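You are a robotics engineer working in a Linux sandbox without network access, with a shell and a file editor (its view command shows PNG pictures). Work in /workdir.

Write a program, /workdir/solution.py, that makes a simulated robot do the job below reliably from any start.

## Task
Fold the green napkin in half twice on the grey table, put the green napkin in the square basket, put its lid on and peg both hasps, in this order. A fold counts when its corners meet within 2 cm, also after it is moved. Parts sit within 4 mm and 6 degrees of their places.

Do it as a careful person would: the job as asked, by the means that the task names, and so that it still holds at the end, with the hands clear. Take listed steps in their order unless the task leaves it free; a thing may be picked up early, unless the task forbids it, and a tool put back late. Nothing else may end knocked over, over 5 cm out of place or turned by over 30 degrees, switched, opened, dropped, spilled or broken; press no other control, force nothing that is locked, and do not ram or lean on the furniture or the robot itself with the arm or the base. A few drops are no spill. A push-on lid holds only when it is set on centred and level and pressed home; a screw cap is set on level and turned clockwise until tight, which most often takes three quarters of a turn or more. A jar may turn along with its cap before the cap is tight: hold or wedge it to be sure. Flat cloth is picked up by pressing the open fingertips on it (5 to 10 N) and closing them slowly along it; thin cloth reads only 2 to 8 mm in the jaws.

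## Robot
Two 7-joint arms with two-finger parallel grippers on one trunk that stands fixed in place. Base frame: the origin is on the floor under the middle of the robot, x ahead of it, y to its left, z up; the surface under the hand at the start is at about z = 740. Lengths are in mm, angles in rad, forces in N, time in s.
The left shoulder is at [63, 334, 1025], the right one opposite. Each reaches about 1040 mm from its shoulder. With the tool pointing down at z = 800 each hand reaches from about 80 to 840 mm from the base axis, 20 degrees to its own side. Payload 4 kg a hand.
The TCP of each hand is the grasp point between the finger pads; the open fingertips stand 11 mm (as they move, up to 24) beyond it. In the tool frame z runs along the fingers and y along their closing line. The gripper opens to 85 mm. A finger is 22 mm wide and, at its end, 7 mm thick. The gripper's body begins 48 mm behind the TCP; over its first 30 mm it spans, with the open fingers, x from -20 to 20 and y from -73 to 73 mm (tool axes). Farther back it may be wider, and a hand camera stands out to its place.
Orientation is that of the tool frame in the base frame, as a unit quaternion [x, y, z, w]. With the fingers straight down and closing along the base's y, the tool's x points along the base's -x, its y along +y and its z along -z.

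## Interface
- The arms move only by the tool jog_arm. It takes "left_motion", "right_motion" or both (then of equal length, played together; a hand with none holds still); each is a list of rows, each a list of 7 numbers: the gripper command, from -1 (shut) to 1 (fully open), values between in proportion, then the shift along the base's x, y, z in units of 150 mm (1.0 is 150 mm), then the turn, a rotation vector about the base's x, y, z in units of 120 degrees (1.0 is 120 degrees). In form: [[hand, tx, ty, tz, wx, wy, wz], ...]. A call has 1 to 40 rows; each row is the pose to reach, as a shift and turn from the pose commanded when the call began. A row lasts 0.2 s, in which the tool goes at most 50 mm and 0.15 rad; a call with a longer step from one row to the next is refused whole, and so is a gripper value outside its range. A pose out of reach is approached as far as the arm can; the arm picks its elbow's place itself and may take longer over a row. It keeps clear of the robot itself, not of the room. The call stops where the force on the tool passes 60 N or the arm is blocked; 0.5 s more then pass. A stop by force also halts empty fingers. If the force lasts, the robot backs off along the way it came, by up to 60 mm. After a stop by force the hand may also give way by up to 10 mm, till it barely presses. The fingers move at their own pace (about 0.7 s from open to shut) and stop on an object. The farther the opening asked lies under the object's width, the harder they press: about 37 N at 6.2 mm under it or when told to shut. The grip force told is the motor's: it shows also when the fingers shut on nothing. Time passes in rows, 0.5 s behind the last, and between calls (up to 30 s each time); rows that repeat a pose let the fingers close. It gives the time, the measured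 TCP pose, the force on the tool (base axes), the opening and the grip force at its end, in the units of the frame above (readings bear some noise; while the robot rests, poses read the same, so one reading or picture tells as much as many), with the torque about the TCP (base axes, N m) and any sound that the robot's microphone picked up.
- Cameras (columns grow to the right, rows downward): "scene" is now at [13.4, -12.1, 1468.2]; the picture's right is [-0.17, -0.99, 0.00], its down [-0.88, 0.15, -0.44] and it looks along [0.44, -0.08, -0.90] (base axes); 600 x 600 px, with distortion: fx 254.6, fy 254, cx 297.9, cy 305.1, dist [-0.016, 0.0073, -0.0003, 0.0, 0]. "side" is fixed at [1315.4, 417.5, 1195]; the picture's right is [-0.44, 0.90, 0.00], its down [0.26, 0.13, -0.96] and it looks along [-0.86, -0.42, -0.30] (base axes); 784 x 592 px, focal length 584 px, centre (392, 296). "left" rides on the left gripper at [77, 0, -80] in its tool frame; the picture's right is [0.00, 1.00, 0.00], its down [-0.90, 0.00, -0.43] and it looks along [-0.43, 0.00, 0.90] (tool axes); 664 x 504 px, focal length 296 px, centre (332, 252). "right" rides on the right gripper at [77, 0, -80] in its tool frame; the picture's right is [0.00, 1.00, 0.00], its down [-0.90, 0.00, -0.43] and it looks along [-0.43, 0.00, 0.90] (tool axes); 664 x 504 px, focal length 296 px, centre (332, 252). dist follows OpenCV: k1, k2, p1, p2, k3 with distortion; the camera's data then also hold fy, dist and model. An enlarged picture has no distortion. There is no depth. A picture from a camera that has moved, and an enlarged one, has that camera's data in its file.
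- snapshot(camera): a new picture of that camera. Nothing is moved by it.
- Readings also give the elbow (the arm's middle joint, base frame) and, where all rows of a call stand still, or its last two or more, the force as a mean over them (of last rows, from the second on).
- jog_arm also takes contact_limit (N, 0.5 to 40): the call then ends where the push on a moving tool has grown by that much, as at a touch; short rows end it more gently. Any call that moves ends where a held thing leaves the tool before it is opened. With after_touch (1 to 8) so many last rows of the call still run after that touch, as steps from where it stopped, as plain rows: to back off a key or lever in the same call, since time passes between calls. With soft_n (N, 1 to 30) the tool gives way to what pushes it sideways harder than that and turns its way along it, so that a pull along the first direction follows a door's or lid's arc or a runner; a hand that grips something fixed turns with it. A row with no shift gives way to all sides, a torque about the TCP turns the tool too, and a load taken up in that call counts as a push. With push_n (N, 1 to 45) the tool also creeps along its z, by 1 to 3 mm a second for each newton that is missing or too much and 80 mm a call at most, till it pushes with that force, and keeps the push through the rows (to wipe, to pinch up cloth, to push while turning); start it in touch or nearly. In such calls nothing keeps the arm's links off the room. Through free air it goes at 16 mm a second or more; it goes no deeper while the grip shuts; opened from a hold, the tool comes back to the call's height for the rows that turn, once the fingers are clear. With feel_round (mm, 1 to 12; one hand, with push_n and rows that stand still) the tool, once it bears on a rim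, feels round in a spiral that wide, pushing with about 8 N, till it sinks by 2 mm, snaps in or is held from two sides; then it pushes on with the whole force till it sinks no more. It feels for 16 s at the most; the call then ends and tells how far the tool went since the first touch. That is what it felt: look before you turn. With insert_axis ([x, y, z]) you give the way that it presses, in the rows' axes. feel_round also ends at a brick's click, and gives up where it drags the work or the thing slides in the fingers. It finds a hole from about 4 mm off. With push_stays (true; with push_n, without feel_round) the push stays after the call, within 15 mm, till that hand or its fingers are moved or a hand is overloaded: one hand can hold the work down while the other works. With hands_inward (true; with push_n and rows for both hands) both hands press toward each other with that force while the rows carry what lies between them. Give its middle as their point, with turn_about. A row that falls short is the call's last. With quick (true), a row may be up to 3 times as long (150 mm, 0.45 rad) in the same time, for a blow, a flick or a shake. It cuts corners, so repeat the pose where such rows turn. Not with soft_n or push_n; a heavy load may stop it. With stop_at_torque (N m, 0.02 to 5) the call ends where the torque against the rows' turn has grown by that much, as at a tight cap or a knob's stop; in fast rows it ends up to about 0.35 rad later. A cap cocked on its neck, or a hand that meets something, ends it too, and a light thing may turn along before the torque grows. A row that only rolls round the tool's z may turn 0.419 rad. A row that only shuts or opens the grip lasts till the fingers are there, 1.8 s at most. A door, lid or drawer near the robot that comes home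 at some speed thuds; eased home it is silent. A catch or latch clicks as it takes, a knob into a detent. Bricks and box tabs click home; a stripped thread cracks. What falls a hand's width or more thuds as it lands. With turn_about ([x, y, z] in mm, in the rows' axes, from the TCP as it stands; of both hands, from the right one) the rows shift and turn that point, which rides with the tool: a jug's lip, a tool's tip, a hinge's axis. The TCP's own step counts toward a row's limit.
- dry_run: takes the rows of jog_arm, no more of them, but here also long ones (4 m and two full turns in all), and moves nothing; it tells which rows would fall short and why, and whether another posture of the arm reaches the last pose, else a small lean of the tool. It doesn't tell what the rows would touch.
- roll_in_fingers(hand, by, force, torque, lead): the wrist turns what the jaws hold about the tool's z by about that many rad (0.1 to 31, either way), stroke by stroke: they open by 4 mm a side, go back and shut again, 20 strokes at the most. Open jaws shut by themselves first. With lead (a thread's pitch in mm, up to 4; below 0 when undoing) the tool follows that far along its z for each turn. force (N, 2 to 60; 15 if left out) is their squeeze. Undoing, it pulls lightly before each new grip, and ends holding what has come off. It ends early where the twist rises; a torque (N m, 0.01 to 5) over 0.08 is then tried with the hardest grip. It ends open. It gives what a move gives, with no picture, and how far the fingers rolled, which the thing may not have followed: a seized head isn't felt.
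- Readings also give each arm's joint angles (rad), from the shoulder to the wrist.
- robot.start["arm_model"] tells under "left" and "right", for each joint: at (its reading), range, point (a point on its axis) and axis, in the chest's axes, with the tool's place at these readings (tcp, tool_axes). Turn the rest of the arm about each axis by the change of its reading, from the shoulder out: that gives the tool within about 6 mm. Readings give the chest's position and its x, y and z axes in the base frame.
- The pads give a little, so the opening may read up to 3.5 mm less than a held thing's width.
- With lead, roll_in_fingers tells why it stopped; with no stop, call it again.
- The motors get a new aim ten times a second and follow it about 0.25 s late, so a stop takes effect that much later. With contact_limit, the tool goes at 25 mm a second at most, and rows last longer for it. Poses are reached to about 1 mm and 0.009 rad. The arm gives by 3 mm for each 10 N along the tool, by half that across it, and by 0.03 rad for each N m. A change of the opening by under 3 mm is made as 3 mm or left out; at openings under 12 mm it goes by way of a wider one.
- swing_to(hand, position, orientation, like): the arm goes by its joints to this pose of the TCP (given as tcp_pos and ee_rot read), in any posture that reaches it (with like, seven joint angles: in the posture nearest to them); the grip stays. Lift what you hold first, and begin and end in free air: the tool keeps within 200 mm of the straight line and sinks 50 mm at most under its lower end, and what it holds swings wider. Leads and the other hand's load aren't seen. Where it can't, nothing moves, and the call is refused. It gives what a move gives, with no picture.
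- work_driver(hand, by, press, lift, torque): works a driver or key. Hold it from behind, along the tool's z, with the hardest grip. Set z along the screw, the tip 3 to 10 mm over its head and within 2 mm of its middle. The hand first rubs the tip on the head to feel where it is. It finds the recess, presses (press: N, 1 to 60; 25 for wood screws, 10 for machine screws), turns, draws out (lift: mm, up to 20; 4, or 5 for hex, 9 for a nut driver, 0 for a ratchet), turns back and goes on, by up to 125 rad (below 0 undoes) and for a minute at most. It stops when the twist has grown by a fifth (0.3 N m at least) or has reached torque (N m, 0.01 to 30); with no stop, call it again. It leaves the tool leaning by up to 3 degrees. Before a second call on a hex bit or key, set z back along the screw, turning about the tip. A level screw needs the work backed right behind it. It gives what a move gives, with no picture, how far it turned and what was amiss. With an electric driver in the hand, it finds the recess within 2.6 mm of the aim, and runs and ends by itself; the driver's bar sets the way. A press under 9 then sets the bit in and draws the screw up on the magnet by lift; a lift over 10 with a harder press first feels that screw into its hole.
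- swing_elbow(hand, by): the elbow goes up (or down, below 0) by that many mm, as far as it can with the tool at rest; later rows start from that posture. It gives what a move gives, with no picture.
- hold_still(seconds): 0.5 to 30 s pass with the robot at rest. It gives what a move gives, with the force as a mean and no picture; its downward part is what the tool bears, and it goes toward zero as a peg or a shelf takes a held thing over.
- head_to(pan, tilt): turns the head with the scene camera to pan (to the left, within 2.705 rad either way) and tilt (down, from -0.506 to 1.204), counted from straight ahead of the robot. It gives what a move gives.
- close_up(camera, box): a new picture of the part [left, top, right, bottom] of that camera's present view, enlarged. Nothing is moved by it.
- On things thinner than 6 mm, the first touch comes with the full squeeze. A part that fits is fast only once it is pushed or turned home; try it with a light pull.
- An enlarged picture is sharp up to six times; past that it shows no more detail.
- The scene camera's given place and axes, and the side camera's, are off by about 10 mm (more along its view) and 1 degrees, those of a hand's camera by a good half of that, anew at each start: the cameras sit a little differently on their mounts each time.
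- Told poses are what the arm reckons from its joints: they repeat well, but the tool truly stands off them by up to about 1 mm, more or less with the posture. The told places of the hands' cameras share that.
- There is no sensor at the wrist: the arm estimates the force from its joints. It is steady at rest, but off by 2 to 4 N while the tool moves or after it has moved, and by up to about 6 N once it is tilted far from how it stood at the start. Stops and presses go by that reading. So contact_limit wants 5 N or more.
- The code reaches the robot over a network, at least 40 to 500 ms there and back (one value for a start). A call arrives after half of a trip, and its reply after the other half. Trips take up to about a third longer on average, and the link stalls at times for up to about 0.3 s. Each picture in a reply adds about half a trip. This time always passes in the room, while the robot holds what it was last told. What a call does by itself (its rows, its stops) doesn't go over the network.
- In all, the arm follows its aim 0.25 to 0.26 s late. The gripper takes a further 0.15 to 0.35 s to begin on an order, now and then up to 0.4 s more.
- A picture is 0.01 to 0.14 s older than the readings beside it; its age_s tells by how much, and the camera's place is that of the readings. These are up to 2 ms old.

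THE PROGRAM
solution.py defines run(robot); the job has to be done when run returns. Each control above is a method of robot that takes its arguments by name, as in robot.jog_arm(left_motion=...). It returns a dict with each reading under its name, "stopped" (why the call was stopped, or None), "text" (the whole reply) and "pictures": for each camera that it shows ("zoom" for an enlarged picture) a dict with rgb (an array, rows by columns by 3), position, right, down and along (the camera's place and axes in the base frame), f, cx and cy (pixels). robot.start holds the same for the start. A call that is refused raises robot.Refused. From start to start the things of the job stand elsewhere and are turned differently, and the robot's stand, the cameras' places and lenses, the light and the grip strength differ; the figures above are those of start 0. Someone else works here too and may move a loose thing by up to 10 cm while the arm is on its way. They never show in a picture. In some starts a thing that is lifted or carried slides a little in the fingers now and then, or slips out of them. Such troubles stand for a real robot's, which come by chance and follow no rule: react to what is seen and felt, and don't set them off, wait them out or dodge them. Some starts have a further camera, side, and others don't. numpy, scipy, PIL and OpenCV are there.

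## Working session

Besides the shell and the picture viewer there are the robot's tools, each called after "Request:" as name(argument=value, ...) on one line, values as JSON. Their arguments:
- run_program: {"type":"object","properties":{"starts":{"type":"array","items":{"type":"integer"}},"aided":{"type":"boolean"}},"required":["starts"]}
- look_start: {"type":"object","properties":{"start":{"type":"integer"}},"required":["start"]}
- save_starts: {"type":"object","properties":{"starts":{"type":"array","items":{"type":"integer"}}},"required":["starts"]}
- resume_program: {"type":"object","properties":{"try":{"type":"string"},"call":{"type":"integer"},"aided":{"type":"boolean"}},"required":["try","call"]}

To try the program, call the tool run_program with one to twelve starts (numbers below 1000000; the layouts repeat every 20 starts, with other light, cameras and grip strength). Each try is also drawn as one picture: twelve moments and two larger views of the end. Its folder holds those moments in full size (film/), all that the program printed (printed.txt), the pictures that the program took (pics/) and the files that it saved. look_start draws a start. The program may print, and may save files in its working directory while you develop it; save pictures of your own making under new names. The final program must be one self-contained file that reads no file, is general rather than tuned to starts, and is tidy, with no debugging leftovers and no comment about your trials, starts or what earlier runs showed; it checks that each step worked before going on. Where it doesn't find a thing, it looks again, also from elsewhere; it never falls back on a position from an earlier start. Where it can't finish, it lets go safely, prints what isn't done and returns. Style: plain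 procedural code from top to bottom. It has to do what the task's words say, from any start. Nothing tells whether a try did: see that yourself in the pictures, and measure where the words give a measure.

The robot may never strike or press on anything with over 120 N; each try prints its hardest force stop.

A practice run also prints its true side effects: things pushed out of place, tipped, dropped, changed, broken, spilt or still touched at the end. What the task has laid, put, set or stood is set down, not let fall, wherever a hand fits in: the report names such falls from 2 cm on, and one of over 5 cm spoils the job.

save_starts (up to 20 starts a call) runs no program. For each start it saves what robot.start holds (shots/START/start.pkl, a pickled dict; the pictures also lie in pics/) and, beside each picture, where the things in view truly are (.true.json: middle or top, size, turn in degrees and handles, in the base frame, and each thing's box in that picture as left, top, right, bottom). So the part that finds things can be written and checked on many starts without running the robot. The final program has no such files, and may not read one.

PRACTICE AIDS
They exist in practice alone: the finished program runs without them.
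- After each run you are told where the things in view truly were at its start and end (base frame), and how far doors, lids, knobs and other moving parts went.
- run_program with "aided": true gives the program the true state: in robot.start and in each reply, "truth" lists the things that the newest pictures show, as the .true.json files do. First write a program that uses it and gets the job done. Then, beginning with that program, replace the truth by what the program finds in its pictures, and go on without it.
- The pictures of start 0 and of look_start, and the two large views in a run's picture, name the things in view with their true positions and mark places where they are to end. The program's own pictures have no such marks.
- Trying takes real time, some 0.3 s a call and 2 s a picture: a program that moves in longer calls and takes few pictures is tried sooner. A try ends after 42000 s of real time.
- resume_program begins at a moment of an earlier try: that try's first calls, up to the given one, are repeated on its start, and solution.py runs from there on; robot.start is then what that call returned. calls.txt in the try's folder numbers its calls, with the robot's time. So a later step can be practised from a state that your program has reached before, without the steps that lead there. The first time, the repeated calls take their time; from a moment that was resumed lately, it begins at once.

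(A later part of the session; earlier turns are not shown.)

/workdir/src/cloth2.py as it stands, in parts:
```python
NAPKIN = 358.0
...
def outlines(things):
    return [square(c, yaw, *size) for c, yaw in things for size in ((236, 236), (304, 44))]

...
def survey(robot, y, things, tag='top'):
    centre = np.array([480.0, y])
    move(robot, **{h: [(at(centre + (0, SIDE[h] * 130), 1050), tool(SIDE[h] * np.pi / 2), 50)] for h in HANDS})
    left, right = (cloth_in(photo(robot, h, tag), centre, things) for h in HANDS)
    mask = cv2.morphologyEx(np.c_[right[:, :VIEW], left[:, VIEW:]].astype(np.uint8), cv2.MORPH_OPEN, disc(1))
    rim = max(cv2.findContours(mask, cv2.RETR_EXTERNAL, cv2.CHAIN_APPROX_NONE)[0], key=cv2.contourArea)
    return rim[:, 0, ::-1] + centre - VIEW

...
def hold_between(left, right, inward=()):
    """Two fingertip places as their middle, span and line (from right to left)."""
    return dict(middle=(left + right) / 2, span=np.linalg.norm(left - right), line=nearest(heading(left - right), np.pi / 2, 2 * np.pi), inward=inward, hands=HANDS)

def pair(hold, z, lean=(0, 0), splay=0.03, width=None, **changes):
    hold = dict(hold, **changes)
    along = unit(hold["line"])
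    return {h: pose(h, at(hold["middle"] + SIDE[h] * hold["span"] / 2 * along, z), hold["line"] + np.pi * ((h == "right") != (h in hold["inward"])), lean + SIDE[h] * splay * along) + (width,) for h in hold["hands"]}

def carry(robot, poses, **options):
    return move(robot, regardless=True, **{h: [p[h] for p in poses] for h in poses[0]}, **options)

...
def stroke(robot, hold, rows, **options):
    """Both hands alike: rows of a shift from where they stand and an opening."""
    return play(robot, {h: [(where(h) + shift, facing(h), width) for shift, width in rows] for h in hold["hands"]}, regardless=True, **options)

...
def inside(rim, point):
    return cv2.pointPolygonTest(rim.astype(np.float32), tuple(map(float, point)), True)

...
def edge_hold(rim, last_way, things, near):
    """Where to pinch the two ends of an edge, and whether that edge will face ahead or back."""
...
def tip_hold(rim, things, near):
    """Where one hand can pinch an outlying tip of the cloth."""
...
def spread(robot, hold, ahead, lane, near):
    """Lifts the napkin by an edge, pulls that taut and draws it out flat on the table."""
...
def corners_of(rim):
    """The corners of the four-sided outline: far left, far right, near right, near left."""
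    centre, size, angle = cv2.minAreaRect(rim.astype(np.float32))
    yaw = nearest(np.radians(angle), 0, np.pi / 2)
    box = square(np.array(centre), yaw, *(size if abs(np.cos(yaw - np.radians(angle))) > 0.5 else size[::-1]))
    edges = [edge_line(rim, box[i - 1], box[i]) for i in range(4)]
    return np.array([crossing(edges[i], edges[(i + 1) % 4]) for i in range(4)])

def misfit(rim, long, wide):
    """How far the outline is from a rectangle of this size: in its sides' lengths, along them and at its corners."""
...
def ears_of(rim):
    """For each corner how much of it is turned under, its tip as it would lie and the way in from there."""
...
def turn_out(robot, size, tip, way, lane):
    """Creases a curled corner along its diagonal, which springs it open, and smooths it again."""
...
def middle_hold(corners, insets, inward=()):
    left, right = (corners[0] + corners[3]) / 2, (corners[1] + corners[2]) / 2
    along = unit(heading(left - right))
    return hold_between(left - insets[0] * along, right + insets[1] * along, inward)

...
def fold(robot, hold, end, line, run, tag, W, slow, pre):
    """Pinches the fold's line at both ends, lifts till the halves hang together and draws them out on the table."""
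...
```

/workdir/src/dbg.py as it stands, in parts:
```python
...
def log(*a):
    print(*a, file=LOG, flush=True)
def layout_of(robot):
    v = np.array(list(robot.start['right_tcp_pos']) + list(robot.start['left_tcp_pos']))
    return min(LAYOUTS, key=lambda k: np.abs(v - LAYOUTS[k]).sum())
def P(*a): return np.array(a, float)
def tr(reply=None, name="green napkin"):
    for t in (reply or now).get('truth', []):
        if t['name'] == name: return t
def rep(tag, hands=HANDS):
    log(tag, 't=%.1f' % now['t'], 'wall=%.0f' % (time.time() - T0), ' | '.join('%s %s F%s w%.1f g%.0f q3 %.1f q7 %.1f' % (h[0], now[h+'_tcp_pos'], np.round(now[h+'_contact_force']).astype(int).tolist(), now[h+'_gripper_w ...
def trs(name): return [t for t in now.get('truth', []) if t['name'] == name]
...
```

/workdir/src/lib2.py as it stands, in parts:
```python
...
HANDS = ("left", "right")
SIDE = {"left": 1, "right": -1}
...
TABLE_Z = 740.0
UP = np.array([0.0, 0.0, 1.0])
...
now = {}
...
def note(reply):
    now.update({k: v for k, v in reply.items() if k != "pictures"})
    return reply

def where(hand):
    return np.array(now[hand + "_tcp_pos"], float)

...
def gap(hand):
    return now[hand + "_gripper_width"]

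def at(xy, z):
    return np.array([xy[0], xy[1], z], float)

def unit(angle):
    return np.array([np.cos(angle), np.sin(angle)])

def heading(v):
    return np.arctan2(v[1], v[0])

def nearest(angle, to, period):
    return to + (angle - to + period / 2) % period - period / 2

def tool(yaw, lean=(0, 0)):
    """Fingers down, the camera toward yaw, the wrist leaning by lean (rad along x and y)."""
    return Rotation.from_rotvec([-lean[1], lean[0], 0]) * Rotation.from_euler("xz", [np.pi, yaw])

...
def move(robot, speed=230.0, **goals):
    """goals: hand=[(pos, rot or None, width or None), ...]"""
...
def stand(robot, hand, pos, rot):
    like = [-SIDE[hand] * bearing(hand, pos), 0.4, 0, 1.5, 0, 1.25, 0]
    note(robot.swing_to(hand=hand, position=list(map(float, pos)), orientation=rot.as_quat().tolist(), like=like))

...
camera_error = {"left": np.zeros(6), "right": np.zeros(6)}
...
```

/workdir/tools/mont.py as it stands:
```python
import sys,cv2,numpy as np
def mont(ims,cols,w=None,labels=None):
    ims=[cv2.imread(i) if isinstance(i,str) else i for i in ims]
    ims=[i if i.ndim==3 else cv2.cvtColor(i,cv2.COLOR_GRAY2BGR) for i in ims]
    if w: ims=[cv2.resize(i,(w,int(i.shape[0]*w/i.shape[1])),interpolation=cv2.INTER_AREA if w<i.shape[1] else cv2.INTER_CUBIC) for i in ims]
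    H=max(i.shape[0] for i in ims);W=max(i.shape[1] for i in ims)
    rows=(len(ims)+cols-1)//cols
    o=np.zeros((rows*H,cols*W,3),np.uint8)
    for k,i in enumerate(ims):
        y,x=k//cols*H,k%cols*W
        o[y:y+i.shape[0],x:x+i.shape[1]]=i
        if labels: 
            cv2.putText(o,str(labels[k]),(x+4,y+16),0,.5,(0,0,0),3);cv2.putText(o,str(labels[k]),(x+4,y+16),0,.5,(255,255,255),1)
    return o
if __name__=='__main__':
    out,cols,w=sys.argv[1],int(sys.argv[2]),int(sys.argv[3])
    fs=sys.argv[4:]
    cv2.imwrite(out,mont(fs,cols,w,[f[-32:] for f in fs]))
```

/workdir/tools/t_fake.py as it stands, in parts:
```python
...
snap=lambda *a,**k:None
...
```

```bash
cd /workdir; python3 - <<'E'
import re,glob,numpy as np
out={}
for s in [0, 1, 3, 4, 6, 8, 9, 10, 12, 13, 16, 19]:
    t=open(f'runs/025_start{s}/log.txt').read()
    out[s]={h:[float(x) for x in v.split()] for h,v in re.findall(r'CAL (\w+) \[([^\]]*)\]',t)}
open('src/cals.py','w').write('CALS = %r\n'%out)
E
cat > src/chain.py <<'E'
V = {}
DICE = np.random.default_rng(1)
def C():
    return np.array(tr()['own_corners'])
def see(robot, tag, cam='right', hands=HANDS):
    snap(robot, cam, tag=tag)
    log('##', tag, 't=%.0f' % now['t'], ' '.join('%.1f/%.0f' % (gap(h), now[h + '_grasp_force']) for h in hands), C().round().astype(int).tolist() if tr() else None, tr() and tr()['top_z'])
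def pose_of(name):
    t = tr(name=name); return P(*t['centre'][:2]), np.radians(t['yaw'] + 90)
def to_fold1(robot, limit, fix_ears):
    note(robot.start)
    k = V['k'] = layout_of(robot)
    for h in HANDS: camera_error[h] = np.array(CALS[k][h])
    lid = pose_of('plaited lid'); basket = pose_of('plaited basket'); nap = P(*tr()['centre'][:2]); pegs = [t['centre'] for t in trs('basket peg')]
    near = tr(name='grey table')['top'][0] - 345
    for h in HANDS:
        stand(robot, h, P(480, SIDE[h] * 260, 1090), tool(0, (-0.2, 0)))
    lane = max([p[:, 1].max() for p in outlines([basket])] + [p[1] + 30 for p in pegs]) + 215
    for attempt in range(3):
        snap(robot, 'left'); lid = pose_of('plaited lid')
        park = P(max(lid[0][0], 420), lane + 180 + 35 + 118)
        turn = nearest(-lid[1], 0, np.pi)
        if np.linalg.norm(lid[0] - park) < 10 and abs(turn) < 0.1: break
        move(robot, left=[(at(lid[0], 860), tool(-turn / 2 + 0.3), 60)]); snap(robot, 'left', tag='knob'); lid = pose_of('plaited lid')
        move(robot, left=[(at(lid[0], 830),), (at(lid[0], 781),), (None, None, 0)])
        move(robot, left=[(at(lid[0], 795),), (at(park, 795),), (None, tool(turn / 2 + 0.3))]); move(robot, left=[(at(park, 778),)], contact_limit=6)
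        move(robot, left=[(None, None, 60), (at(where('left'), 900),)])
    snap(robot, 'right'); basket = pose_of('plaited basket')
    things = [(lid, 752), (basket, 800)]
    V.update(lane=lane, near=near, things=things, basket=basket)
    y, ahead, fixes = nap[1], 0, 0
    for it in range(12):
        rim = survey(robot, y, things)
        misfit(rim, NAPKIN, NAPKIN)
        c = corners_of(rim)
        sizes = np.linalg.norm(c - np.roll(c, 1, 0), axis=1) - NAPKIN
        stray = max(abs(inside(rim, p)) for i in range(4) for p in np.linspace(c[i - 1], c[i], 21)[3:-3])
        if ahead and np.abs(sizes[1::2]).max() < 20 and np.abs(sizes[::2]).max() < 29 and stray < 9:
            ears = [e for e in ears_of(rim) if e[0] > 8.5]
            if not ears or fixes >= 3 or not fix_ears: break
            fixes += 1
            for ear in ears: turn_out(robot, *ear, lane)
            continue
        if now['t'] > limit: return
        hold, ahead = edge_hold(rim, P(ahead, 0) if it else None, [lid, basket], near)
        if not hold: hold, ahead = tip_hold(rim, [lid, basket], near)
        if not hold: log('NO HOLD'); continue
        spread(robot, hold, ahead, lane, near)
        y, fixes = lane, 0
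    else: return
    for held, free in ((0, 3), (1, 2)) if ahead > 0 else ((3, 0), (2, 1)):
        c[held] = c[free] + NAPKIN * unit(heading(c[held] - c[free]))
    x = max(near + 60, 340) + 160
    if not fold(robot, middle_hold(c, (19, 19), ['right']), P(x, lane + 125), 0, 280, '1', 52, False, 0.03): return
    rim = survey(robot, lane + 40, things, 'fold1'); see(robot, 'FOLD1'); misfit(rim, NAPKIN, NAPKIN / 2)
    return rim
E
cat > src/exp14.py <<'E'
def gather(robot, hold, W, push, step=7, to=14):
    shorter = 57.15 - np.sqrt(57.15 ** 2 - (W / 2 - 5) ** 2)
    carry(robot, [pair(hold, 800, width=W), pair(hold, TABLE_Z + 4 - shorter, width=W)])
    widths = np.r_[[W] * 4, np.linspace(W, to, int((W - to) / step) + 1)]
    stroke(robot, hold, [(0 * UP, w) for w in widths], push_n=push); rep('gathered')
def squeeze(robot, hold, push, mode):
    if mode == 'direct':
        stroke(robot, hold, [(0 * UP, w) for w in (7, 0, 0, 0)], push_n=push)
    elif mode == 'reopen':
        stroke(robot, hold, [(8 * UP, 17)])
        stroke(robot, hold, [(0 * UP, 0)])
    else:
        stroke(robot, hold, [(1 * UP, 14), (1 * UP, 0), (1 * UP, 0)])
    rep('PINCH')
def strip_hold(insets):
    c = C()[:, :2]; c = c[np.argsort(c[:, 0])]
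    a, b = c[:2].mean(0), c[2:].mean(0)
    across = unit(heading(b - a) + np.pi / 2)
    return hold_between((a + b) / 2 + (176 - insets[0]) * across, (a + b) / 2 + insets[1] * across)
VARIANTS = dict(A=(52, 9, 'direct', 7), B=(52, 9, 'reopen', 7), C=(85, 9, 'direct', 7), D=(52, 5, 'direct', 3.5), E=(68, 13, 'direct', 7), F=(85, 9, 'eased', 7))
def run(robot):
    if to_fold1(robot, 170, False) is None: return
    v = STARTS.index(V['k'])
    for n in range(6):
        if now['t'] > 270: break
        name = 'ABCDEF'[(v + n * (1 if v < 6 else 5)) % 6]
        W, push, mode, step = VARIANTS[name]
        log('TRIAL', n, name); tag = '%d%s' % (n, name)
        see(robot, tag + 'before')
        hold = strip_hold((24, 26))
        gather(robot, hold, W, push, step); see(robot, tag + 'gath')
        squeeze(robot, hold, push, mode); see(robot, tag + 'shut')
        carry(robot, [pair(hold, 760), pair(hold, 795)]); see(robot, tag + 'half')
        carry(robot, [pair(hold, 747)], speed=120)
        stroke(robot, hold, [(0 * UP, w) for w in (0, 0, 0, 14, 24, 34, 44, 54, 64, 74, 85, 85)], push_n=7)
        stroke(robot, hold, [(40 * UP, 85), (80 * UP, 85)])
STARTS = [0, 1, 3, 4, 6, 8, 9, 10, 12, 13, 16, 19]
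E
cat src/lib2.py src/dbg.py src/cloth2.py src/cals.py src/chain.py src/exp14.py > solution.py; python3 -c "import ast;ast.parse(open('solution.py').read())"; cat tools/t_fake.py | head -30
```

```text
import sys,os,json; sys.path.insert(0,'/workdir/tools'); os.chdir('/tmp')
from fake import *
exec(open('/workdir/solution.py').read())
snap=lambda *a,**k:None
for k in STARTS+[5]:
    T=json.load(open(f'/workdir/shots/{k}/pics/000_scene.true.json'))['things']
    r=Fake(k,T); note(r.start); V.update(slow=True)
    basket=pose_of('plaited basket'); near = tr(name='grey table')['top'][0] - 345
    lane = max([p[:, 1].max() for p in outlines([basket])]) + 215
    def rimof(c,y,a,b):
        q=square(c,y,a,b); return np.concatenate([np.linspace(q[i-1],q[i],200) for i in range(4)])
    def home(): move(r, **{h: [(at(P(480,lane) + (0, SIDE[h] * 130), 1050), tool(SIDE[h] * np.pi / 2), 50)] for h in HANDS})
    for h in HANDS: stand(r,h,P(480, SIDE[h] * 260, 1090), tool(0, (-0.2, 0)))
    for w in (0,1,2,3):
        home(); rim=rimof(P(max(near+210,490),lane),0.05,358,358)
        hold,ahead=edge_hold(rim,unit(w*np.pi/2),[basket],near); spread(r,hold,ahead,lane,near)
    home(); hold,ahead=tip_hold(rim,[basket],near); spread(r,hold,ahead,lane,near)
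    home(); t0=r.st['t']; x = max(near + 60, 340) + 160
    for e in ears_of(rim): turn_out(r,*e,lane)
    fold(r, middle_hold(corners_of(rim), (19, 19), ['right']), P(x, lane + 125), 0, 280, '1',52,False,.2); home(); t1=r.st['t']
    fold(r, middle_hold(corners_of(rimof(P(x,lane+60),0,358,179)), (24, 29)), P(440, np.clip(0, lane - 65, lane + 65)), np.pi / 2, 290, '2',85,True,.2); home(); t2=r.st['t']
    stow(r,corners_of(rimof(P(505,np.clip(0, lane - 65, lane + 65)),0,179,179)),basket)
    print(k,round(t0),round(t1),round(t2),round(r.st['t']),len(r.bad),r.bad[::max(1,len(r.bad)//3)])
```

Request:
run_program(starts=[0,1,3,4,6,8,9,10,12,13,16,19], aided=true)

```text
start 0: the program ran to its end; ended at 235 s after 125 calls; force stops 0; side effects: none; picture: runs/028_start0/film.png
truly, at the start (base frame, mm): green napkin middle [549.0, -29.0, 759.0], its own corners [[519.0, -17.0, 741.0], [460.0, -105.0, 741.0], [591.0, -159.0, 741.0], [664.0, 84.0, 741.0]], 33% lying open; grey table top [635.0, -140.0, 740.0], turned -90.0 degrees; square basket top [550.0, -334.0, 745.0], turned -77.0 degrees; plaited basket middle [550.0, -334.0, 770.0], turned -77.0 degrees; plaited lid middle [472.0, 316.0, 759.0], turned -21.0 degrees; basket peg middle [317.0, -258.0, 760.0], turned -106.0 degrees; basket peg middle [328.0, -425.0, 760.0], turned -88.0 degrees; folded blue t-shirt middle [481.0, -605.0, 771.0], turned -89.0 degrees; folded blue t-shirt middle [480.0, -613.0, 750.0], turned -91.0 degrees
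truly, at the end (base frame, mm): green napkin middle [525.0, 60.0, 751.0], its own corners [[464.0, -45.0, 741.0], [435.0, -29.0, 741.0], [626.0, -36.0, 748.0], [608.0, -27.0, 741.0]], 32% lying open; grey table top [635.0, -140.0, 740.0], turned -90.0 degrees; square basket top [550.0, -334.0, 745.0], turned -77.0 degrees; plaited basket middle [550.0, -334.0, 770.0], turned -77.0 degrees; plaited lid middle [472.0, 356.0, 759.0], turned -89.0 degrees; basket peg middle [317.0, -258.0, 760.0], turned -106.0 degrees; basket peg middle [328.0, -425.0, 760.0], turned -88.0 degrees

start 1: the program ran to its end; ended at 298 s after 117 calls; force stops 0; side effects: none; picture: runs/028_start1/film.png
truly, at the start (base frame, mm): green napkin middle [577.0, 64.0, 759.0], its own corners [[541.0, 78.0, 741.0], [473.0, -6.0, 773.0], [640.0, -43.0, 741.0], [623.0, 178.0, 741.0]], 30% lying open; grey table top [635.0, -90.0, 740.0], turned -90.0 degrees; square basket top [571.0, -274.0, 745.0], turned -82.0 degrees; plaited basket middle [571.0, -274.0, 770.0], turned -82.0 degrees; plaited lid middle [495.0, 358.0, 759.0], turned 107.0 degrees; basket peg middle [336.0, -244.0, 760.0], turned -100.0 degrees; basket peg middle [335.0, -392.0, 760.0], turned -70.0 degrees; folded blue t-shirt middle [481.0, -555.0, 771.0], turned -89.0 degrees; folded blue t-shirt middle [480.0, -563.0, 750.0], turned -91.0 degrees
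truly, at the end (base frame, mm): green napkin middle [506.0, 115.0, 746.0], its own corners [[631.0, 46.0, 741.0], [600.0, 34.0, 741.0], [422.0, 14.0, 741.0], [424.0, 14.0, 741.0]], 31% lying open; grey table top [635.0, -90.0, 740.0], turned -90.0 degrees; square basket top [571.0, -274.0, 745.0], turned -82.0 degrees; plaited basket middle [571.0, -274.0, 770.0], turned -82.0 degrees; plaited lid middle [496.0, 407.0, 759.0], turned 90.0 degrees; basket peg middle [336.0, -244.0, 760.0], turned -100.0 degrees; basket peg middle [335.0, -392.0, 760.0], turned -70.0 degrees

start 3: the program ran to its end; ended at 257 s after 126 calls; force stops 0; side effects: none; picture: runs/028_start3/film.png
truly, at the start (base frame, mm): green napkin middle [521.0, 63.0, 760.0], its own corners [[479.0, 77.0, 741.0], [425.0, 8.0, 741.0], [584.0, -25.0, 741.0], [581.0, 173.0, 741.0]], 32% lying open; grey table top [585.0, -90.0, 740.0], turned -90.0 degrees; square basket top [500.0, -276.0, 745.0], turned -84.0 degrees; plaited basket middle [500.0, -276.0, 770.0], turned -84.0 degrees; plaited lid middle [429.0, 355.0, 759.0], turned -77.0 degrees; basket peg middle [278.0, -239.0, 760.0], turned -99.0 degrees; basket peg middle [301.0, -356.0, 760.0], turned -96.0 degrees; folded blue t-shirt middle [431.0, -555.0, 771.0], turned -89.0 degrees; folded blue t-shirt middle [430.0, -563.0, 750.0], turned -91.0 degrees; small yellow t-shirt middle [793.0, -581.0, 772.0], its own corners (two of the hem, then the upper outer ends) [[714.0, -585.0, 741.0], [786.0, -577.0, 741.0], [842.0, -679.0, 741.0], [738.0, -504.0, 741.0]], the middle of its top edge [877.0, -603.0, 745.0], 20% lying open
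truly, at the end (base frame, mm): green napkin middle [479.0, 112.0, 744.0], its own corners [[308.0, 74.0, 741.0], [299.0, 81.0, 741.0], [635.0, 11.0, 741.0], [616.0, 23.0, 741.0]], 44% lying open; grey table top [585.0, -90.0, 740.0], turned -90.0 degrees; square basket top [500.0, -276.0, 745.0], turned -84.0 degrees; plaited basket middle [500.0, -276.0, 770.0], turned -84.0 degrees; plaited lid middle [430.0, 401.0, 759.0], turned -90.0 degrees; basket peg middle [278.0, -239.0, 760.0], turned -99.0 degrees; basket peg middle [301.0, -356.0, 760.0], turned -96.0 degrees

start 4: the program ran to its end; ended at 252 s after 125 calls; force stops 0; side effects: none; picture: runs/028_start4/film.png
truly, at the start (base frame, mm): green napkin middle [530.0, -9.0, 758.0], its own corners [[501.0, 0.0, 741.0], [434.0, -81.0, 741.0], [612.0, -126.0, 741.0], [640.0, 124.0, 741.0]], 37% lying open; grey table top [635.0, -90.0, 740.0], turned -90.0 degrees; square basket top [572.0, -274.0, 745.0], turned -7.0 degrees; plaited basket middle [572.0, -274.0, 770.0], turned -7.0 degrees; plaited lid middle [464.0, 422.0, 759.0], turned -149.0 degrees; basket peg middle [333.0, -222.0, 760.0], turned -105.0 degrees; basket peg middle [326.0, -348.0, 760.0], turned -72.0 degrees; folded blue t-shirt middle [481.0, -555.0, 771.0], turned -89.0 degrees; folded blue t-shirt middle [480.0, -563.0, 750.0], turned -91.0 degrees
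truly, at the end (base frame, mm): green napkin middle [497.0, 145.0, 746.0], its own corners [[378.0, 58.0, 741.0], [364.0, 46.0, 741.0], [616.0, 32.0, 746.0], [626.0, 83.0, 744.0]], 42% lying open; grey table top [635.0, -90.0, 740.0], turned -90.0 degrees; square basket top [572.0, -274.0, 745.0], turned -7.0 degrees; plaited basket middle [572.0, -274.0, 770.0], turned -7.0 degrees; plaited lid middle [464.0, 426.0, 759.0], turned -91.0 degrees; basket peg middle [333.0, -222.0, 760.0], turned -105.0 degrees; basket peg middle [326.0, -348.0, 760.0], turned -72.0 degrees

start 6: the program ran to its end; ended at 282 s after 128 calls; force stops 0; side effects: none; picture: runs/028_start6/film.png
truly, at the start (base frame, mm): green napkin middle [450.0, -59.0, 759.0], its own corners [[432.0, -29.0, 741.0], [350.0, -119.0, 741.0], [485.0, -195.0, 741.0], [565.0, 42.0, 741.0]], 35% lying open; grey table top [585.0, -140.0, 740.0], turned -90.0 degrees; square basket top [506.0, -314.0, 745.0], turned -84.0 degrees; plaited basket middle [506.0, -314.0, 770.0], turned -84.0 degrees; plaited lid middle [436.0, 302.0, 759.0], turned 58.0 degrees; basket peg middle [306.0, -303.0, 760.0], turned -115.0 degrees; basket peg middle [287.0, -444.0, 760.0], turned -89.0 degrees; folded blue t-shirt middle [431.0, -605.0, 771.0], turned -89.0 degrees; folded blue t-shirt middle [430.0, -613.0, 750.0], turned -91.0 degrees
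truly, at the end (base frame, mm): green napkin middle [507.0, 91.0, 745.0], its own corners [[374.0, -9.0, 741.0], [368.0, -8.0, 744.0], [658.0, 23.0, 743.0], [645.0, 17.0, 745.0]], 42% lying open; grey table top [585.0, -140.0, 740.0], turned -90.0 degrees; square basket top [506.0, -314.0, 745.0], turned -84.0 degrees; plaited basket middle [506.0, -314.0, 770.0], turned -84.0 degrees; plaited lid middle [435.0, 363.0, 759.0], turned 90.0 degrees; basket peg middle [306.0, -303.0, 760.0], turned -115.0 degrees; basket peg middle [287.0, -444.0, 760.0], turned -89.0 degrees

start 8: the program ran to its end; ended at 277 s after 127 calls; force stops 0; side effects: none; picture: runs/028_start8/film.png
truly, at the start (base frame, mm): green napkin middle [423.0, 21.0, 760.0], its own corners [[402.0, 35.0, 741.0], [327.0, -40.0, 741.0], [480.0, -101.0, 741.0], [542.0, 140.0, 741.0]], 34% lying open; grey table top [585.0, -140.0, 740.0], turned -90.0 degrees; square basket top [498.0, -323.0, 745.0], turned -98.0 degrees; plaited basket middle [498.0, -323.0, 770.0], turned -98.0 degrees; plaited lid middle [414.0, 309.0, 759.0], turned 168.0 degrees; basket peg middle [292.0, -280.0, 760.0], turned -106.0 degrees; basket peg middle [281.0, -406.0, 760.0], turned -83.0 degrees; folded blue t-shirt middle [431.0, -605.0, 771.0], turned -89.0 degrees; folded blue t-shirt middle [430.0, -613.0, 750.0], turned -91.0 degrees
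truly, at the end (base frame, mm): green napkin middle [524.0, 89.0, 746.0], its own corners [[387.0, 15.0, 741.0], [386.0, 25.0, 742.0], [657.0, -6.0, 741.0], [622.0, -16.0, 741.0]], 38% lying open; grey table top [585.0, -140.0, 740.0], turned -90.0 degrees; square basket top [498.0, -323.0, 745.0], turned -98.0 degrees; plaited basket middle [498.0, -323.0, 770.0], turned -98.0 degrees; plaited lid middle [421.0, 358.0, 759.0], turned 91.0 degrees; basket peg middle [292.0, -280.0, 760.0], turned -106.0 degrees; basket peg middle [281.0, -406.0, 760.0], turned -83.0 degrees

start 9: the program ran to its end; ended at 287 s after 129 calls; force stops 0; side effects: none; picture: runs/028_start9/film.png
truly, at the start (base frame, mm): green napkin middle [568.0, 9.0, 759.0], its own corners [[525.0, 31.0, 741.0], [459.0, -59.0, 749.0], [600.0, -146.0, 741.0], [663.0, 107.0, 741.0]], 34% lying open; grey table top [635.0, -90.0, 740.0], turned -90.0 degrees; square basket top [577.0, -287.0, 745.0], turned -87.0 degrees; plaited basket middle [577.0, -287.0, 770.0], turned -87.0 degrees; plaited lid middle [487.0, 410.0, 759.0], turned -106.0 degrees; basket peg middle [343.0, -225.0, 760.0], turned -59.0 degrees; basket peg middle [358.0, -392.0, 760.0], turned -69.0 degrees; folded blue t-shirt middle [481.0, -555.0, 771.0], turned -89.0 degrees; folded blue t-shirt middle [480.0, -563.0, 750.0], turned -91.0 degrees
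truly, at the end (base frame, mm): green napkin middle [544.0, 87.0, 746.0], its own corners [[674.0, 6.0, 741.0], [474.0, -29.0, 741.0], [458.0, -28.0, 741.0], [658.0, 10.0, 742.0]], 39% lying open; grey table top [635.0, -90.0, 740.0], turned -90.0 degrees; square basket top [577.0, -287.0, 745.0], turned -87.0 degrees; plaited basket middle [577.0, -287.0, 770.0], turned -87.0 degrees; plaited lid middle [487.0, 385.0, 759.0], turned -91.0 degrees; basket peg middle [343.0, -225.0, 760.0], turned -59.0 degrees; basket peg middle [358.0, -392.0, 760.0], turned -69.0 degrees

start 10: the program ran to its end; ended at 292 s after 140 calls; force stops 0; side effects: none; picture: runs/028_start10/film.png
truly, at the start (base frame, mm): green napkin middle [570.0, 10.0, 757.0], its own corners [[535.0, 23.0, 741.0], [485.0, -81.0, 741.0], [668.0, -80.0, 741.0], [624.0, 110.0, 741.0]], 32% lying open; grey table top [635.0, -140.0, 740.0], turned -90.0 degrees; square basket top [564.0, -326.0, 745.0], turned -78.0 degrees; plaited basket middle [564.0, -326.0, 770.0], turned -78.0 degrees; plaited lid middle [449.0, 349.0, 759.0], turned 176.0 degrees; basket peg middle [340.0, -286.0, 760.0], turned -101.0 degrees; basket peg middle [325.0, -434.0, 760.0], turned -101.0 degrees; folded blue t-shirt middle [481.0, -605.0, 771.0], turned -89.0 degrees; folded blue t-shirt middle [480.0, -613.0, 750.0], turned -91.0 degrees
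truly, at the end (base frame, mm): green napkin middle [533.0, 81.0, 746.0], its own corners [[681.0, 23.0, 741.0], [449.0, -28.0, 741.0], [405.0, -22.0, 744.0], [655.0, 46.0, 741.0]], 39% lying open; grey table top [635.0, -140.0, 740.0], turned -90.0 degrees; square basket top [564.0, -326.0, 745.0], turned -78.0 degrees; plaited basket middle [564.0, -326.0, 770.0], turned -78.0 degrees; plaited lid middle [449.0, 362.0, 759.0], turned 90.0 degrees; basket peg middle [340.0, -286.0, 760.0], turned -101.0 degrees; basket peg middle [325.0, -434.0, 760.0], turned -101.0 degrees

start 12: the program ran to its end; ended at 281 s after 116 calls; force stops 0; side effects: none; picture: runs/028_start12/film.png
truly, at the start (base frame, mm): green napkin middle [551.0, 123.0, 760.0], its own corners [[523.0, 160.0, 741.0], [444.0, 95.0, 741.0], [570.0, -26.0, 741.0], [627.0, 196.0, 741.0]], 31% lying open; grey table top [685.0, -40.0, 740.0], turned -90.0 degrees; square basket top [615.0, -208.0, 745.0], turned -103.0 degrees; plaited basket middle [615.0, -208.0, 770.0], turned -103.0 degrees; plaited lid middle [530.0, 414.0, 759.0], turned 172.0 degrees; basket peg middle [407.0, -184.0, 760.0], turned -91.0 degrees; basket peg middle [406.0, -340.0, 760.0], turned -95.0 degrees; folded blue t-shirt middle [531.0, -505.0, 771.0], turned -89.0 degrees; folded blue t-shirt middle [530.0, -513.0, 750.0], turned -91.0 degrees
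truly, at the end (base frame, mm): green napkin middle [555.0, 195.0, 745.0], its own corners [[668.0, 99.0, 743.0], [667.0, 97.0, 741.0], [480.0, 78.0, 741.0], [474.0, 116.0, 744.0]], 38% lying open; grey table top [685.0, -40.0, 740.0], turned -90.0 degrees; square basket top [615.0, -208.0, 745.0], turned -103.0 degrees; plaited basket middle [615.0, -208.0, 770.0], turned -103.0 degrees; plaited lid middle [531.0, 480.0, 759.0], turned 90.0 degrees; basket peg middle [407.0, -184.0, 760.0], turned -91.0 degrees; basket peg middle [406.0, -340.0, 760.0], turned -95.0 degrees

start 13: the program ran to its end; ended at 275 s after 128 calls; force stops 0; side effects: none; picture: runs/028_start13/film.png
truly, at the start (base frame, mm): green napkin middle [541.0, 16.0, 758.0], its own corners [[506.0, 38.0, 741.0], [433.0, -15.0, 741.0], [618.0, -83.0, 741.0], [617.0, 119.0, 741.0]], 34% lying open; grey table top [635.0, -90.0, 740.0], turned -90.0 degrees; square basket top [584.0, -287.0, 745.0], turned -97.0 degrees; plaited basket middle [584.0, -287.0, 770.0], turned -97.0 degrees; plaited lid middle [496.0, 360.0, 759.0], turned -18.0 degrees; basket peg middle [350.0, -252.0, 760.0], turned -83.0 degrees; basket peg middle [339.0, -385.0, 760.0], turned -94.0 degrees; folded blue t-shirt middle [481.0, -555.0, 771.0], turned -89.0 degrees; folded blue t-shirt middle [480.0, -563.0, 750.0], turned -91.0 degrees
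truly, at the end (base frame, mm): green napkin middle [510.0, 108.0, 746.0], its own corners [[625.0, -1.0, 745.0], [650.0, 27.0, 741.0], [378.0, 36.0, 759.0], [367.0, 36.0, 747.0]], 44% lying open; grey table top [635.0, -90.0, 740.0], turned -90.0 degrees; square basket top [584.0, -287.0, 745.0], turned -97.0 degrees; plaited basket middle [584.0, -287.0, 770.0], turned -97.0 degrees; plaited lid middle [495.0, 392.0, 759.0], turned -90.0 degrees; basket peg middle [350.0, -252.0, 760.0], turned -83.0 degrees; basket peg middle [339.0, -385.0, 760.0], turned -94.0 degrees

start 16: the program ran to its end; ended at 271 s after 127 calls; force stops 0; side effects: none; picture: runs/028_start16/film.png
truly, at the start (base frame, mm): green napkin middle [529.0, 102.0, 762.0], its own corners [[494.0, 115.0, 741.0], [430.0, 27.0, 762.0], [590.0, -33.0, 741.0], [565.0, 187.0, 741.0]], 31% lying open; grey table top [585.0, 10.0, 740.0], turned -90.0 degrees; square basket top [528.0, -202.0, 745.0], turned -92.0 degrees; plaited basket middle [528.0, -202.0, 770.0], turned -92.0 degrees; plaited lid middle [434.0, 456.0, 759.0], turned 57.0 degrees; basket peg middle [319.0, -142.0, 760.0], turned -115.0 degrees; basket peg middle [279.0, -260.0, 760.0], turned -89.0 degrees; folded blue t-shirt middle [431.0, -455.0, 771.0], turned -89.0 degrees; folded blue t-shirt middle [430.0, -463.0, 750.0], turned -91.0 degrees; small yellow t-shirt middle [793.0, -481.0, 772.0], its own corners (two of the hem, then the upper outer ends) [[714.0, -486.0, 741.0], [786.0, -477.0, 741.0], [842.0, -579.0, 741.0], [738.0, -404.0, 741.0]], the middle of its top edge [877.0, -503.0, 745.0], 20% lying open
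truly, at the end (base frame, mm): green napkin middle [489.0, 176.0, 745.0], its own corners [[594.0, 49.0, 741.0], [581.0, 53.0, 741.0], [337.0, 131.0, 741.0], [319.0, 141.0, 741.0]], 43% lying open; grey table top [585.0, 10.0, 740.0], turned -90.0 degrees; square basket top [528.0, -202.0, 745.0], turned -92.0 degrees; plaited basket middle [528.0, -202.0, 770.0], turned -92.0 degrees; plaited lid middle [435.0, 469.0, 759.0], turned 90.0 degrees; basket peg middle [319.0, -142.0, 760.0], turned -115.0 degrees; basket peg middle [279.0, -260.0, 760.0], turned -89.0 degrees

start 19: the program ran to its end; ended at 278 s after 125 calls; force stops 0; side effects: none; picture: runs/028_start19/film.png
truly, at the start (base frame, mm): green napkin middle [567.0, -49.0, 757.0], its own corners [[529.0, -41.0, 741.0], [466.0, -95.0, 741.0], [631.0, -156.0, 741.0], [656.0, 64.0, 741.0]], 35% lying open; grey table top [635.0, -240.0, 740.0], turned -90.0 degrees; square basket top [564.0, -446.0, 745.0], turned -98.0 degrees; plaited basket middle [564.0, -446.0, 770.0], turned -98.0 degrees; plaited lid middle [487.0, 236.0, 759.0], turned -71.0 degrees; basket peg middle [319.0, -372.0, 760.0], turned -88.0 degrees; basket peg middle [364.0, -504.0, 760.0], turned -86.0 degrees; folded blue t-shirt middle [481.0, -705.0, 771.0], turned -89.0 degrees; folded blue t-shirt middle [480.0, -713.0, 750.0], turned -91.0 degrees
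truly, at the end (base frame, mm): green napkin middle [450.0, -51.0, 747.0], its own corners [[358.0, -129.0, 741.0], [328.0, -116.0, 741.0], [596.0, -104.0, 741.0], [552.0, -104.0, 743.0]], 32% lying open; grey table top [635.0, -240.0, 740.0], turned -90.0 degrees; square basket top [564.0, -446.0, 745.0], turned -98.0 degrees; plaited basket middle [564.0, -446.0, 770.0], turned -98.0 degrees; plaited lid middle [488.0, 235.0, 759.0], turned -89.0 degrees; basket peg middle [319.0, -372.0, 760.0], turned -88.0 degrees; basket peg middle [364.0, -504.0, 760.0], turned -86.0 degrees
```

```bash
cd /workdir; cat > tools/tri.py <<'E'
import re,sys,json,glob,numpy as np
rows=[]
for d in sorted(glob.glob('/workdir/runs/%s_start*'%sys.argv[1])):
    s=d.split('start')[1]; T={}
    for l in open(d+'/log.txt'):
        m=re.match(r'## (\d)([A-Z])(\w+) t=(\d+) (\S+ \S+) (\[\[.*\]\]) ([\d.]+)',l)
        if m: T.setdefault((m[2],m[1]),{})[m[3]]=(np.array(json.loads(m[6]),float),m[5],float(m[7]),int(m[4]))
    for (v,n),t in T.items():
        if 'half' not in t: continue
        o=np.argsort(t['before'][0][:,0]); f=lambda k:t[k][0][o,:2]
        pr=lambda c:'%3d,%3d %3d,%3d'%(*(c[1]-c[0]),*(c[3]-c[2]))
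        mv=lambda k:' '.join('%3d'%x for x in (f(k)-f('before'))[:,0]*[1,1,-1,-1])
        rows.append('%s%s s%-2s len%d top%d pair[%s] gath[%s] shut[%s] half[%s] pair[%s] %s %ds'%(v,n,s,f('before')[2:,0].mean()-f('before')[:2,0].mean(),t['before'][2],pr(f('before')),mv('gath'),mv('shut'),mv('half'),pr(f('half')),t['half'][1],t['half'][3]-t['before'][3]))
print('\n'.join(sorted(rows)))
E
python3 tools/tri.py 028
```

```text
A0 s0  len350 top749 pair[  3,  1   0,  1] gath[ 18  18  19  18] shut[ 19  18  16  16] half[ 32  31  38  37] pair[  2,  0   1,  1] 2.1/37 3.7/37 12s
A0 s9  len350 top750 pair[  7, -2  12, -1] gath[ 22  21  19  17] shut[ 25  22  22  19] half[ 37  18  30  23] pair[-12,  3  19, -1] 2.2/19 2.2/25 18s
A1 s10 len304 top760 pair[  9, -3  28,-15] gath[  9   7  17  17] shut[ 10   9  17  16] half[ 27  27  37  19] pair[  9, -4  46, -9] 2.0/30 2.3/35 14s
A1 s8  len283 top766 pair[  2,  1  47, 40] gath[ -4  12  10  10] shut[ -1  17   2   7] half[  3  19   5  18] pair[ 18, -8  34, 38] 2.8/16 2.4/37 10s
A2 s12 len240 top770 pair[ 17, 25   0,  3] gath[ 23  20  20  21] shut[ 24  21  21  22] half[ 33  32  43  44] pair[ 16, 26  -1,  3] 3.0/36 11.1/30 11s
A2 s6  len300 top764 pair[  2,  0   3,  7] gath[ 16  12  14  16] shut[ 20  13  17  16] half[ 31  24  25  18] pair[ -5,  3  10,  4] 2.3/18 2.9/43 10s
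A3 s13 len286 top770 pair[ 12,  0   8, 24] gath[ 14  15  21  14] shut[ 14  15  41  15] half[ 22  22  58  32] pair[ 12,  0  34, 35] 13.3/27 2.9/28 11s
A3 s4  len253 top772 pair[ 11,  8  22, 46] gath[ 19  15  -2  -2] shut[ 26  16   1  -2] half[ 30  18  -1   9] pair[ -1, 12  12, 55] 3.2/28 2.3/27 15s
A4 s16 len263 top777 pair[ 17, -8   9, -1] gath[ 13  14  13  10] shut[ 16  16  13  10] half[ 20  18  17  16] pair[ 15,-11  10, -1] 2.4/36 2.9/36 10s
A4 s3  len259 top767 pair[  6, -9   3,-13] gath[ 15   9  11  11] shut[ 17  10  11  11] half[ 23  16  24  26] pair[ -1, -3   1,-13] 7.0/17 3.7/8 10s
A5 s19 len220 top774 pair[ 28, -4  49,  9] gath[ 10  15  -7  -4] shut[  9  15  -7  -4] half[  6   9  -2   4] pair[ 31,-13  43,  8] 1.6/25 2.4/25 16s
B0 s1  len352 top757 pair[ 10, -5   2,  1] gath[ 23  17  17  18] shut[ 20  14  16  18] half[ 38  33  40  42] pair[  5, -4   0,  0] 2.7/29 3.3/4 20s
B0 s10 len338 top757 pair[  2, -3  29,-14] gath[ 20  12  12  10] shut[ 13   4  13  11] half[ 35  26  29  27] pair[ -7,  0  31,-12] 2.9/34 2.0/35 12s
B1 s0  len323 top764 pair[  3,  0   3, -3] gath[ 20  19  20  21] shut[ 21  19  29  30] half[ 47  45  52  53] pair[  1, -3   2, -3] 2.3/37 3.7/37 10s
B1 s12 len311 top768 pair[ 24, 17   1, -4] gath[ 19  18   8   8] shut[ 24  22  15  15] half[ 52  50  46  46] pair[ 22, 21   1, -3] 3.0/16 3.3/35 17s
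B2 s13 len287 top771 pair[ 10, -2  21, 25] gath[ 16  16  15  15] shut[ 21  21  12  13] half[ 39  38  39  37] pair[  9,  0  23, 22] 12.0/28 2.9/27 12s
B2 s8  len290 top779 pair[ 18, -4  59, 45] gath[ 13  11  16  15] shut[  8   5  15  15] half[ 34  31  24  29] pair[ 15, -3  54, 34] 1.6/37 11.6/36 12s
B3 s16 len233 top787 pair[ 16, -6  10, -2] gath[ 10  11  -4  -4] shut[  7   9  -7  -8] half[ 13  14   1   3] pair[ 17,-10   8,  0] 2.4/36 3.3/14 14s
B3 s6  len291 top768 pair[  5,  0   1,  2] gath[ 24  17  17  17] shut[ 28  22  17  16] half[ 55  48  20  20] pair[ -2,  2   1,  1] 7.2/36 3.6/12 17s
B4 s19 len202 top784 pair[ 18,  2  51, 15] gath[ -3   6 -17   0] shut[ -9  -1 -13  -3] half[-11  -4 -10  -2] pair[ 25, -8  43, 16] 1.6/24 10.8/24 13s
B4 s4  len264 top767 pair[  8, 12  16, 50] gath[ 13  10  -5  -1] shut[ 15  12  -6  -1] half[ 24  23   2  10] pair[  7, 12   8, 54] 3.6/3 2.3/27 16s
B5 s3  len303 top765 pair[  1,  4  12,-11] gath[ 15  15  14  14] shut[ 11  10  22  21] half[ 33  32  48  49] pair[  0,  4  11,-14] 3.0/36 3.3/32 10s
C0 s12 len338 top761 pair[ 32, 10   1,  0] gath[ 42  37  34  33] shut[ 43  38  35  33] half[ 62  55  49  48] pair[ 25, 18   2, -4] 7.0/7 3.0/36 21s
C0 s3  len349 top748 pair[  1,  0   2,  3] gath[ 36  35  27  32] shut[ 38  38  27  34] half[ 56  55  44  58] pair[  0, -2 -12,-11] 2.2/36 3.7/7 13s
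C1 s1  len308 top769 pair[  3, -1  24, 13] gath[ 32  30  26  30] shut[ 32  30  26  31] half[ 61  60  37  48] pair[  2, -1  13, 10] 2.7/29 13.2/16 18s
C1 s13 len288 top763 pair[ 16, -2  24, 24] gath[ 32  25  28  22] shut[ 35  28  22  21] half[ 38  32  31  32] pair[ 10, -3  23, 26] 2.9/27 11.7/25 12s
C2 s0  len262 top767 pair[ 14, -8  10, -2] gath[ 36  44  30  33] shut[ 38  46  30  37] half[ 43  47  42  49] pair[ 18,-13   3, -3] 6.0/29 8.7/36 16s
C2 s16 len242 top776 pair[  4,  0   2,  1] gath[ 10  19  43  39] shut[ 11  19  44  40] half[ 18  26  56  58] pair[ 12, -7   0,  2] 9.7/29 6.4/4 17s
C3 s19 len252 top769 pair[  6,  0  38,  8] gath[ 35  41  21  28] shut[ 39  46  21  27] half[ 56  63  34  43] pair[ 13, -3  29, -7] 1.6/25 5.6/17 18s
C3 s8  len271 top764 pair[  5,  8  79, 33] gath[ 37  35  10  36] shut[ 38  36   9  34] half[ 43  47  24  47] pair[  9,  9  56, 28] 2.8/38 6.0/8 18s
C4 s6  len289 top761 pair[ 13, -5   4,  3] gath[ 35  32  24  21] shut[ 36  33  26  23] half[ 39  29  30  27] pair[  3,  0   7,  4] 2.9/42 2.9/35 31s
C5 s10 len227 top773 pair[ 32,  4  28,-23] gath[ 26  36  25  23] shut[ 21  30  25  24] half[  9  16  45  46] pair[ 39, -6  27,-23] 6.1/10 8.1/10 17s
C5 s4  len261 top761 pair[  7, 14  15, 51] gath[ 39  41  28  21] shut[ 41  43  30  22] half[ 35  41  27  31] pair[ 13, 11  11, 59] 4.0/5 2.9/28 14s
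D0 s13 len330 top760 pair[ 22, -5   5,  9] gath[ 13  10  24   9] shut[ 15   9  25   8] half[ 24  17  46  18] pair[ 15, -8  33, 23] 4.4/3 2.1/28 20s
D0 s4  len352 top757 pair[ 18, -4  13, 46] gath[ 21  17  19  16] shut[ 23  17  16  21] half[ 43  24  29  30] pair[ -1, 14  12, 53] 2.0/27 2.0/28 12s
D1 s16 len280 top773 pair[  1, -7   4,  0] gath[ 19  15  15  20] shut[ 19  18  20  25] half[ 35  37  47  52] pair[  3, -6  -1, -2] 4.8/8 3.3/36 17s
D1 s3  len322 top766 pair[  1, -2  10, 12] gath[ 17  20   0   0] shut[ 18  21   2   0] half[ 36  38  29  23] pair[  3, -4  16, 18] 4.4/6 3.0/36 16s
D2 s1  len248 top766 pair[  2, -1  17, 13] gath[ 14  13   9  10] shut[ 14  13   9  10] half[ 31  31  34  35] pair[  2, -1  16, 10] 6.9/5 12.0/23 17s
D2 s19 len253 top775 pair[ 11, -2  33,  7] gath[  2   6  11  10] shut[  1   7  11  11] half[ 31  41   9   8] pair[ 21, -1  34,  4] 1.6/24 2.8/11 11s
D3 s0  len245 top780 pair[ 16,-14   9, -4] gath[ 19  20   4  10] shut[ 22  24   1   9] half[ 24  25  14  21] pair[ 17,-16   2,  0] 2.8/10 10.3/31 9s
D3 s9  len254 top783 pair[  3, -1  17, -4] gath[  2   2  15  15] shut[  7   6  18  18] half[ 32  30  21  21] pair[  1, -1  17, -3] 2.9/24 4.0/10 16s
D4 s10 len240 top780 pair[ 17, -1  26,-24] gath[ 13  15   0  -3] shut[ 16  15  -1  -4] half[ 51  42   9   5] pair[  8, -2  30,-20] 2.3/35 3.5/35 18s
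D4 s8  len277 top776 pair[  3,  9  65, 33] gath[  9  10  -1  21] shut[ 11  12  -2  29] half[ 23  25  18  48] pair[  5,  9  35, 18] 2.4/38 6.0/4 16s
E0 s16 len352 top753 pair[  1,  6   3,  0] gath[ 32  22  21  26] shut[ 31  21  21  27] half[ 44  31  29  34] pair[-12, 11  -2, -2] 2.9/36 9.9/35 18s
E0 s6  len353 top755 pair[  0, -7   2, -1] gath[ 30  31  26  26] shut[ 33  35  28  31] half[ 49  50  41  50] pair[  1, -4  -7, -2] 3.2/28 2.9/36 15s
E1 s19 len273 top775 pair[ 20,-12  36, -8] gath[ 32  24  16  12] shut[ 31  24  14  11] half[ 34  26  26  30] pair[ 12, -3  32, -7] 2.4/25 4.0/9 13s
E1 s4  len312 top758 pair[  9,  9   0, 53] gath[ 29  30  31  20] shut[ 34  34  32  22] half[ 58  59  58  42] pair[ 10, 11  16, 56] 2.9/8 4.0/28 15s
E2 s3  len326 top762 pair[  3, -5  11, 18] gath[ 28  27  21  23] shut[ 29  28  22  24] half[ 37  37  44  46] pair[  3, -4   9, 18] 4.8/4 3.3/36 20s
E2 s9  len264 top773 pair[  4, -1  16, -3] gath[ 16  18  24  23] shut[ 16  17  24  23] half[ 29  27  33  32] pair[  2, -1  17, -5] 2.5/26 3.6/20 17s
E3 s1  len228 top769 pair[  2, -1  22, 17] gath[ 26  25  30  32] shut[ 25  25  33  36] half[ 35  35  62  61] pair[  2,  0  23, 13] 6.3/4 5.1/20 30s
E3 s10 len260 top773 pair[ 17, -2  24,-26] gath[ 21  22  16  16] shut[ 22  22  16  16] half[ 43  44  29  25] pair[ 18, -1  28,-23] 3.2/4 6.1/5 17s
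E4 s0  len237 top782 pair[ 19,-13  32,  0] gath[ 27  29  22  31] shut[ 28  31  23  33] half[ 36  41  48  52] pair[ 24,-13  28, -4] 3.2/5 3.9/36 16s
E5 s13 len267 top775 pair[ 11,  0  20, 31] gath[ 25  25  23  17] shut[ 26  27  26  20] half[ 27  27  48  39] pair[ 11,  1  29, 31] 2.9/28 3.1/28 18s
F0 s19 len349 top759 pair[  8,-11  19,-15] gath[ 37  38  35  34] shut[ 41  53  39  38] half[ 55  67  64  62] pair[ 20,-14  21,-17] 3.2/12 3.6/4 17s
F0 s8  len354 top757 pair[ 21, -7  19, 38] gath[ 45  47  27  27] shut[ 46  53  29  29] half[ 66  69  46  45] pair[ 24, -6  20, 36] 2.8/13 3.6/5 17s
F1 s6  len335 top769 pair[  3,  1   1,  2] gath[ 43  41  34  38] shut[ 45  43  35  39] half[ 62  60  66  63] pair[  1,  0   4,  7] 2.3/44 3.2/43 19s
F1 s9  len312 top764 pair[  5, -5  18, -1] gath[ 34  30  32  33] shut[ 40  34  40  41] half[ 54  49  51  52] pair[  0, -2  17, -4] 5.0/4 4.3/4 14s
F2 s10 len299 top763 pair[ 13, -2  21,-25] gath[ 26  31  19  15] shut[ 26  31  22  16] half[ 38  44  44  40] pair[ 19, -2  25,-25] 3.5/7 3.5/10 18s
F2 s4  len270 top764 pair[ 11,  8  15, 53] gath[ 38  37  35  19] shut[ 39  37  43  19] half[ 57  53  51  30] pair[  7, 10  36, 67] 12.8/24 2.9/5 19s
F3 s12 len217 top765 pair[ 14, 27   0,  3] gath[ 38  38  39  39] shut[ 43  42  45  45] half[ 58  57  71  71] pair[ 13, 27   0,  0] 3.7/36 4.8/10 19s
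F3 s3  len295 top775 pair[  2, -5   3, 14] gath[ 43  40  48  47] shut[ 43  40  46  45] half[ 59  57  72  71] pair[  0, -3   4, 13] 11.8/35 7.0/11 17s
F4 s13 len280 top770 pair[ 11,  1  28, 35] gath[ 33  33  25  30] shut[ 36  36  30  34] half[ 45  44  52  52] pair[ 10,  1  28, 31] 3.1/28 3.6/10 18s
F5 s0  len214 top776 pair[ 23,-11  30, -1] gath[ 34  38  33  35] shut[ 36  41  34  36] half[ 58  67  52  58] pair[ 32,-14  24, -6] 3.7/37 10.3/29 10s
```

```bash
cd /workdir; python3 - <<'E'
import cv2,glob,sys
sys.path.insert(0,'tools')
from mont import mont
ims=[];L=[]
for s,t in ((0,'0A'),(9,'0A'),(1,'0B'),(3,'0C'),(12,'0C'),(13,'0D'),(16,'0E'),(6,'0E'),(19,'0F'),(8,'0F')):
    for k in ('gath','shut','half'):
        f=glob.glob('runs/028_start%s/p*_%s%s.jpg'%(s,t,k))[0]
        ims.append(cv2.imread(f)[195:335,232:432]);L.append('%s %s %s'%(s,t,k))
cv2.imwrite('v/a.png',mont(ims,6,330,L))
E
```

```text
(no output)
```

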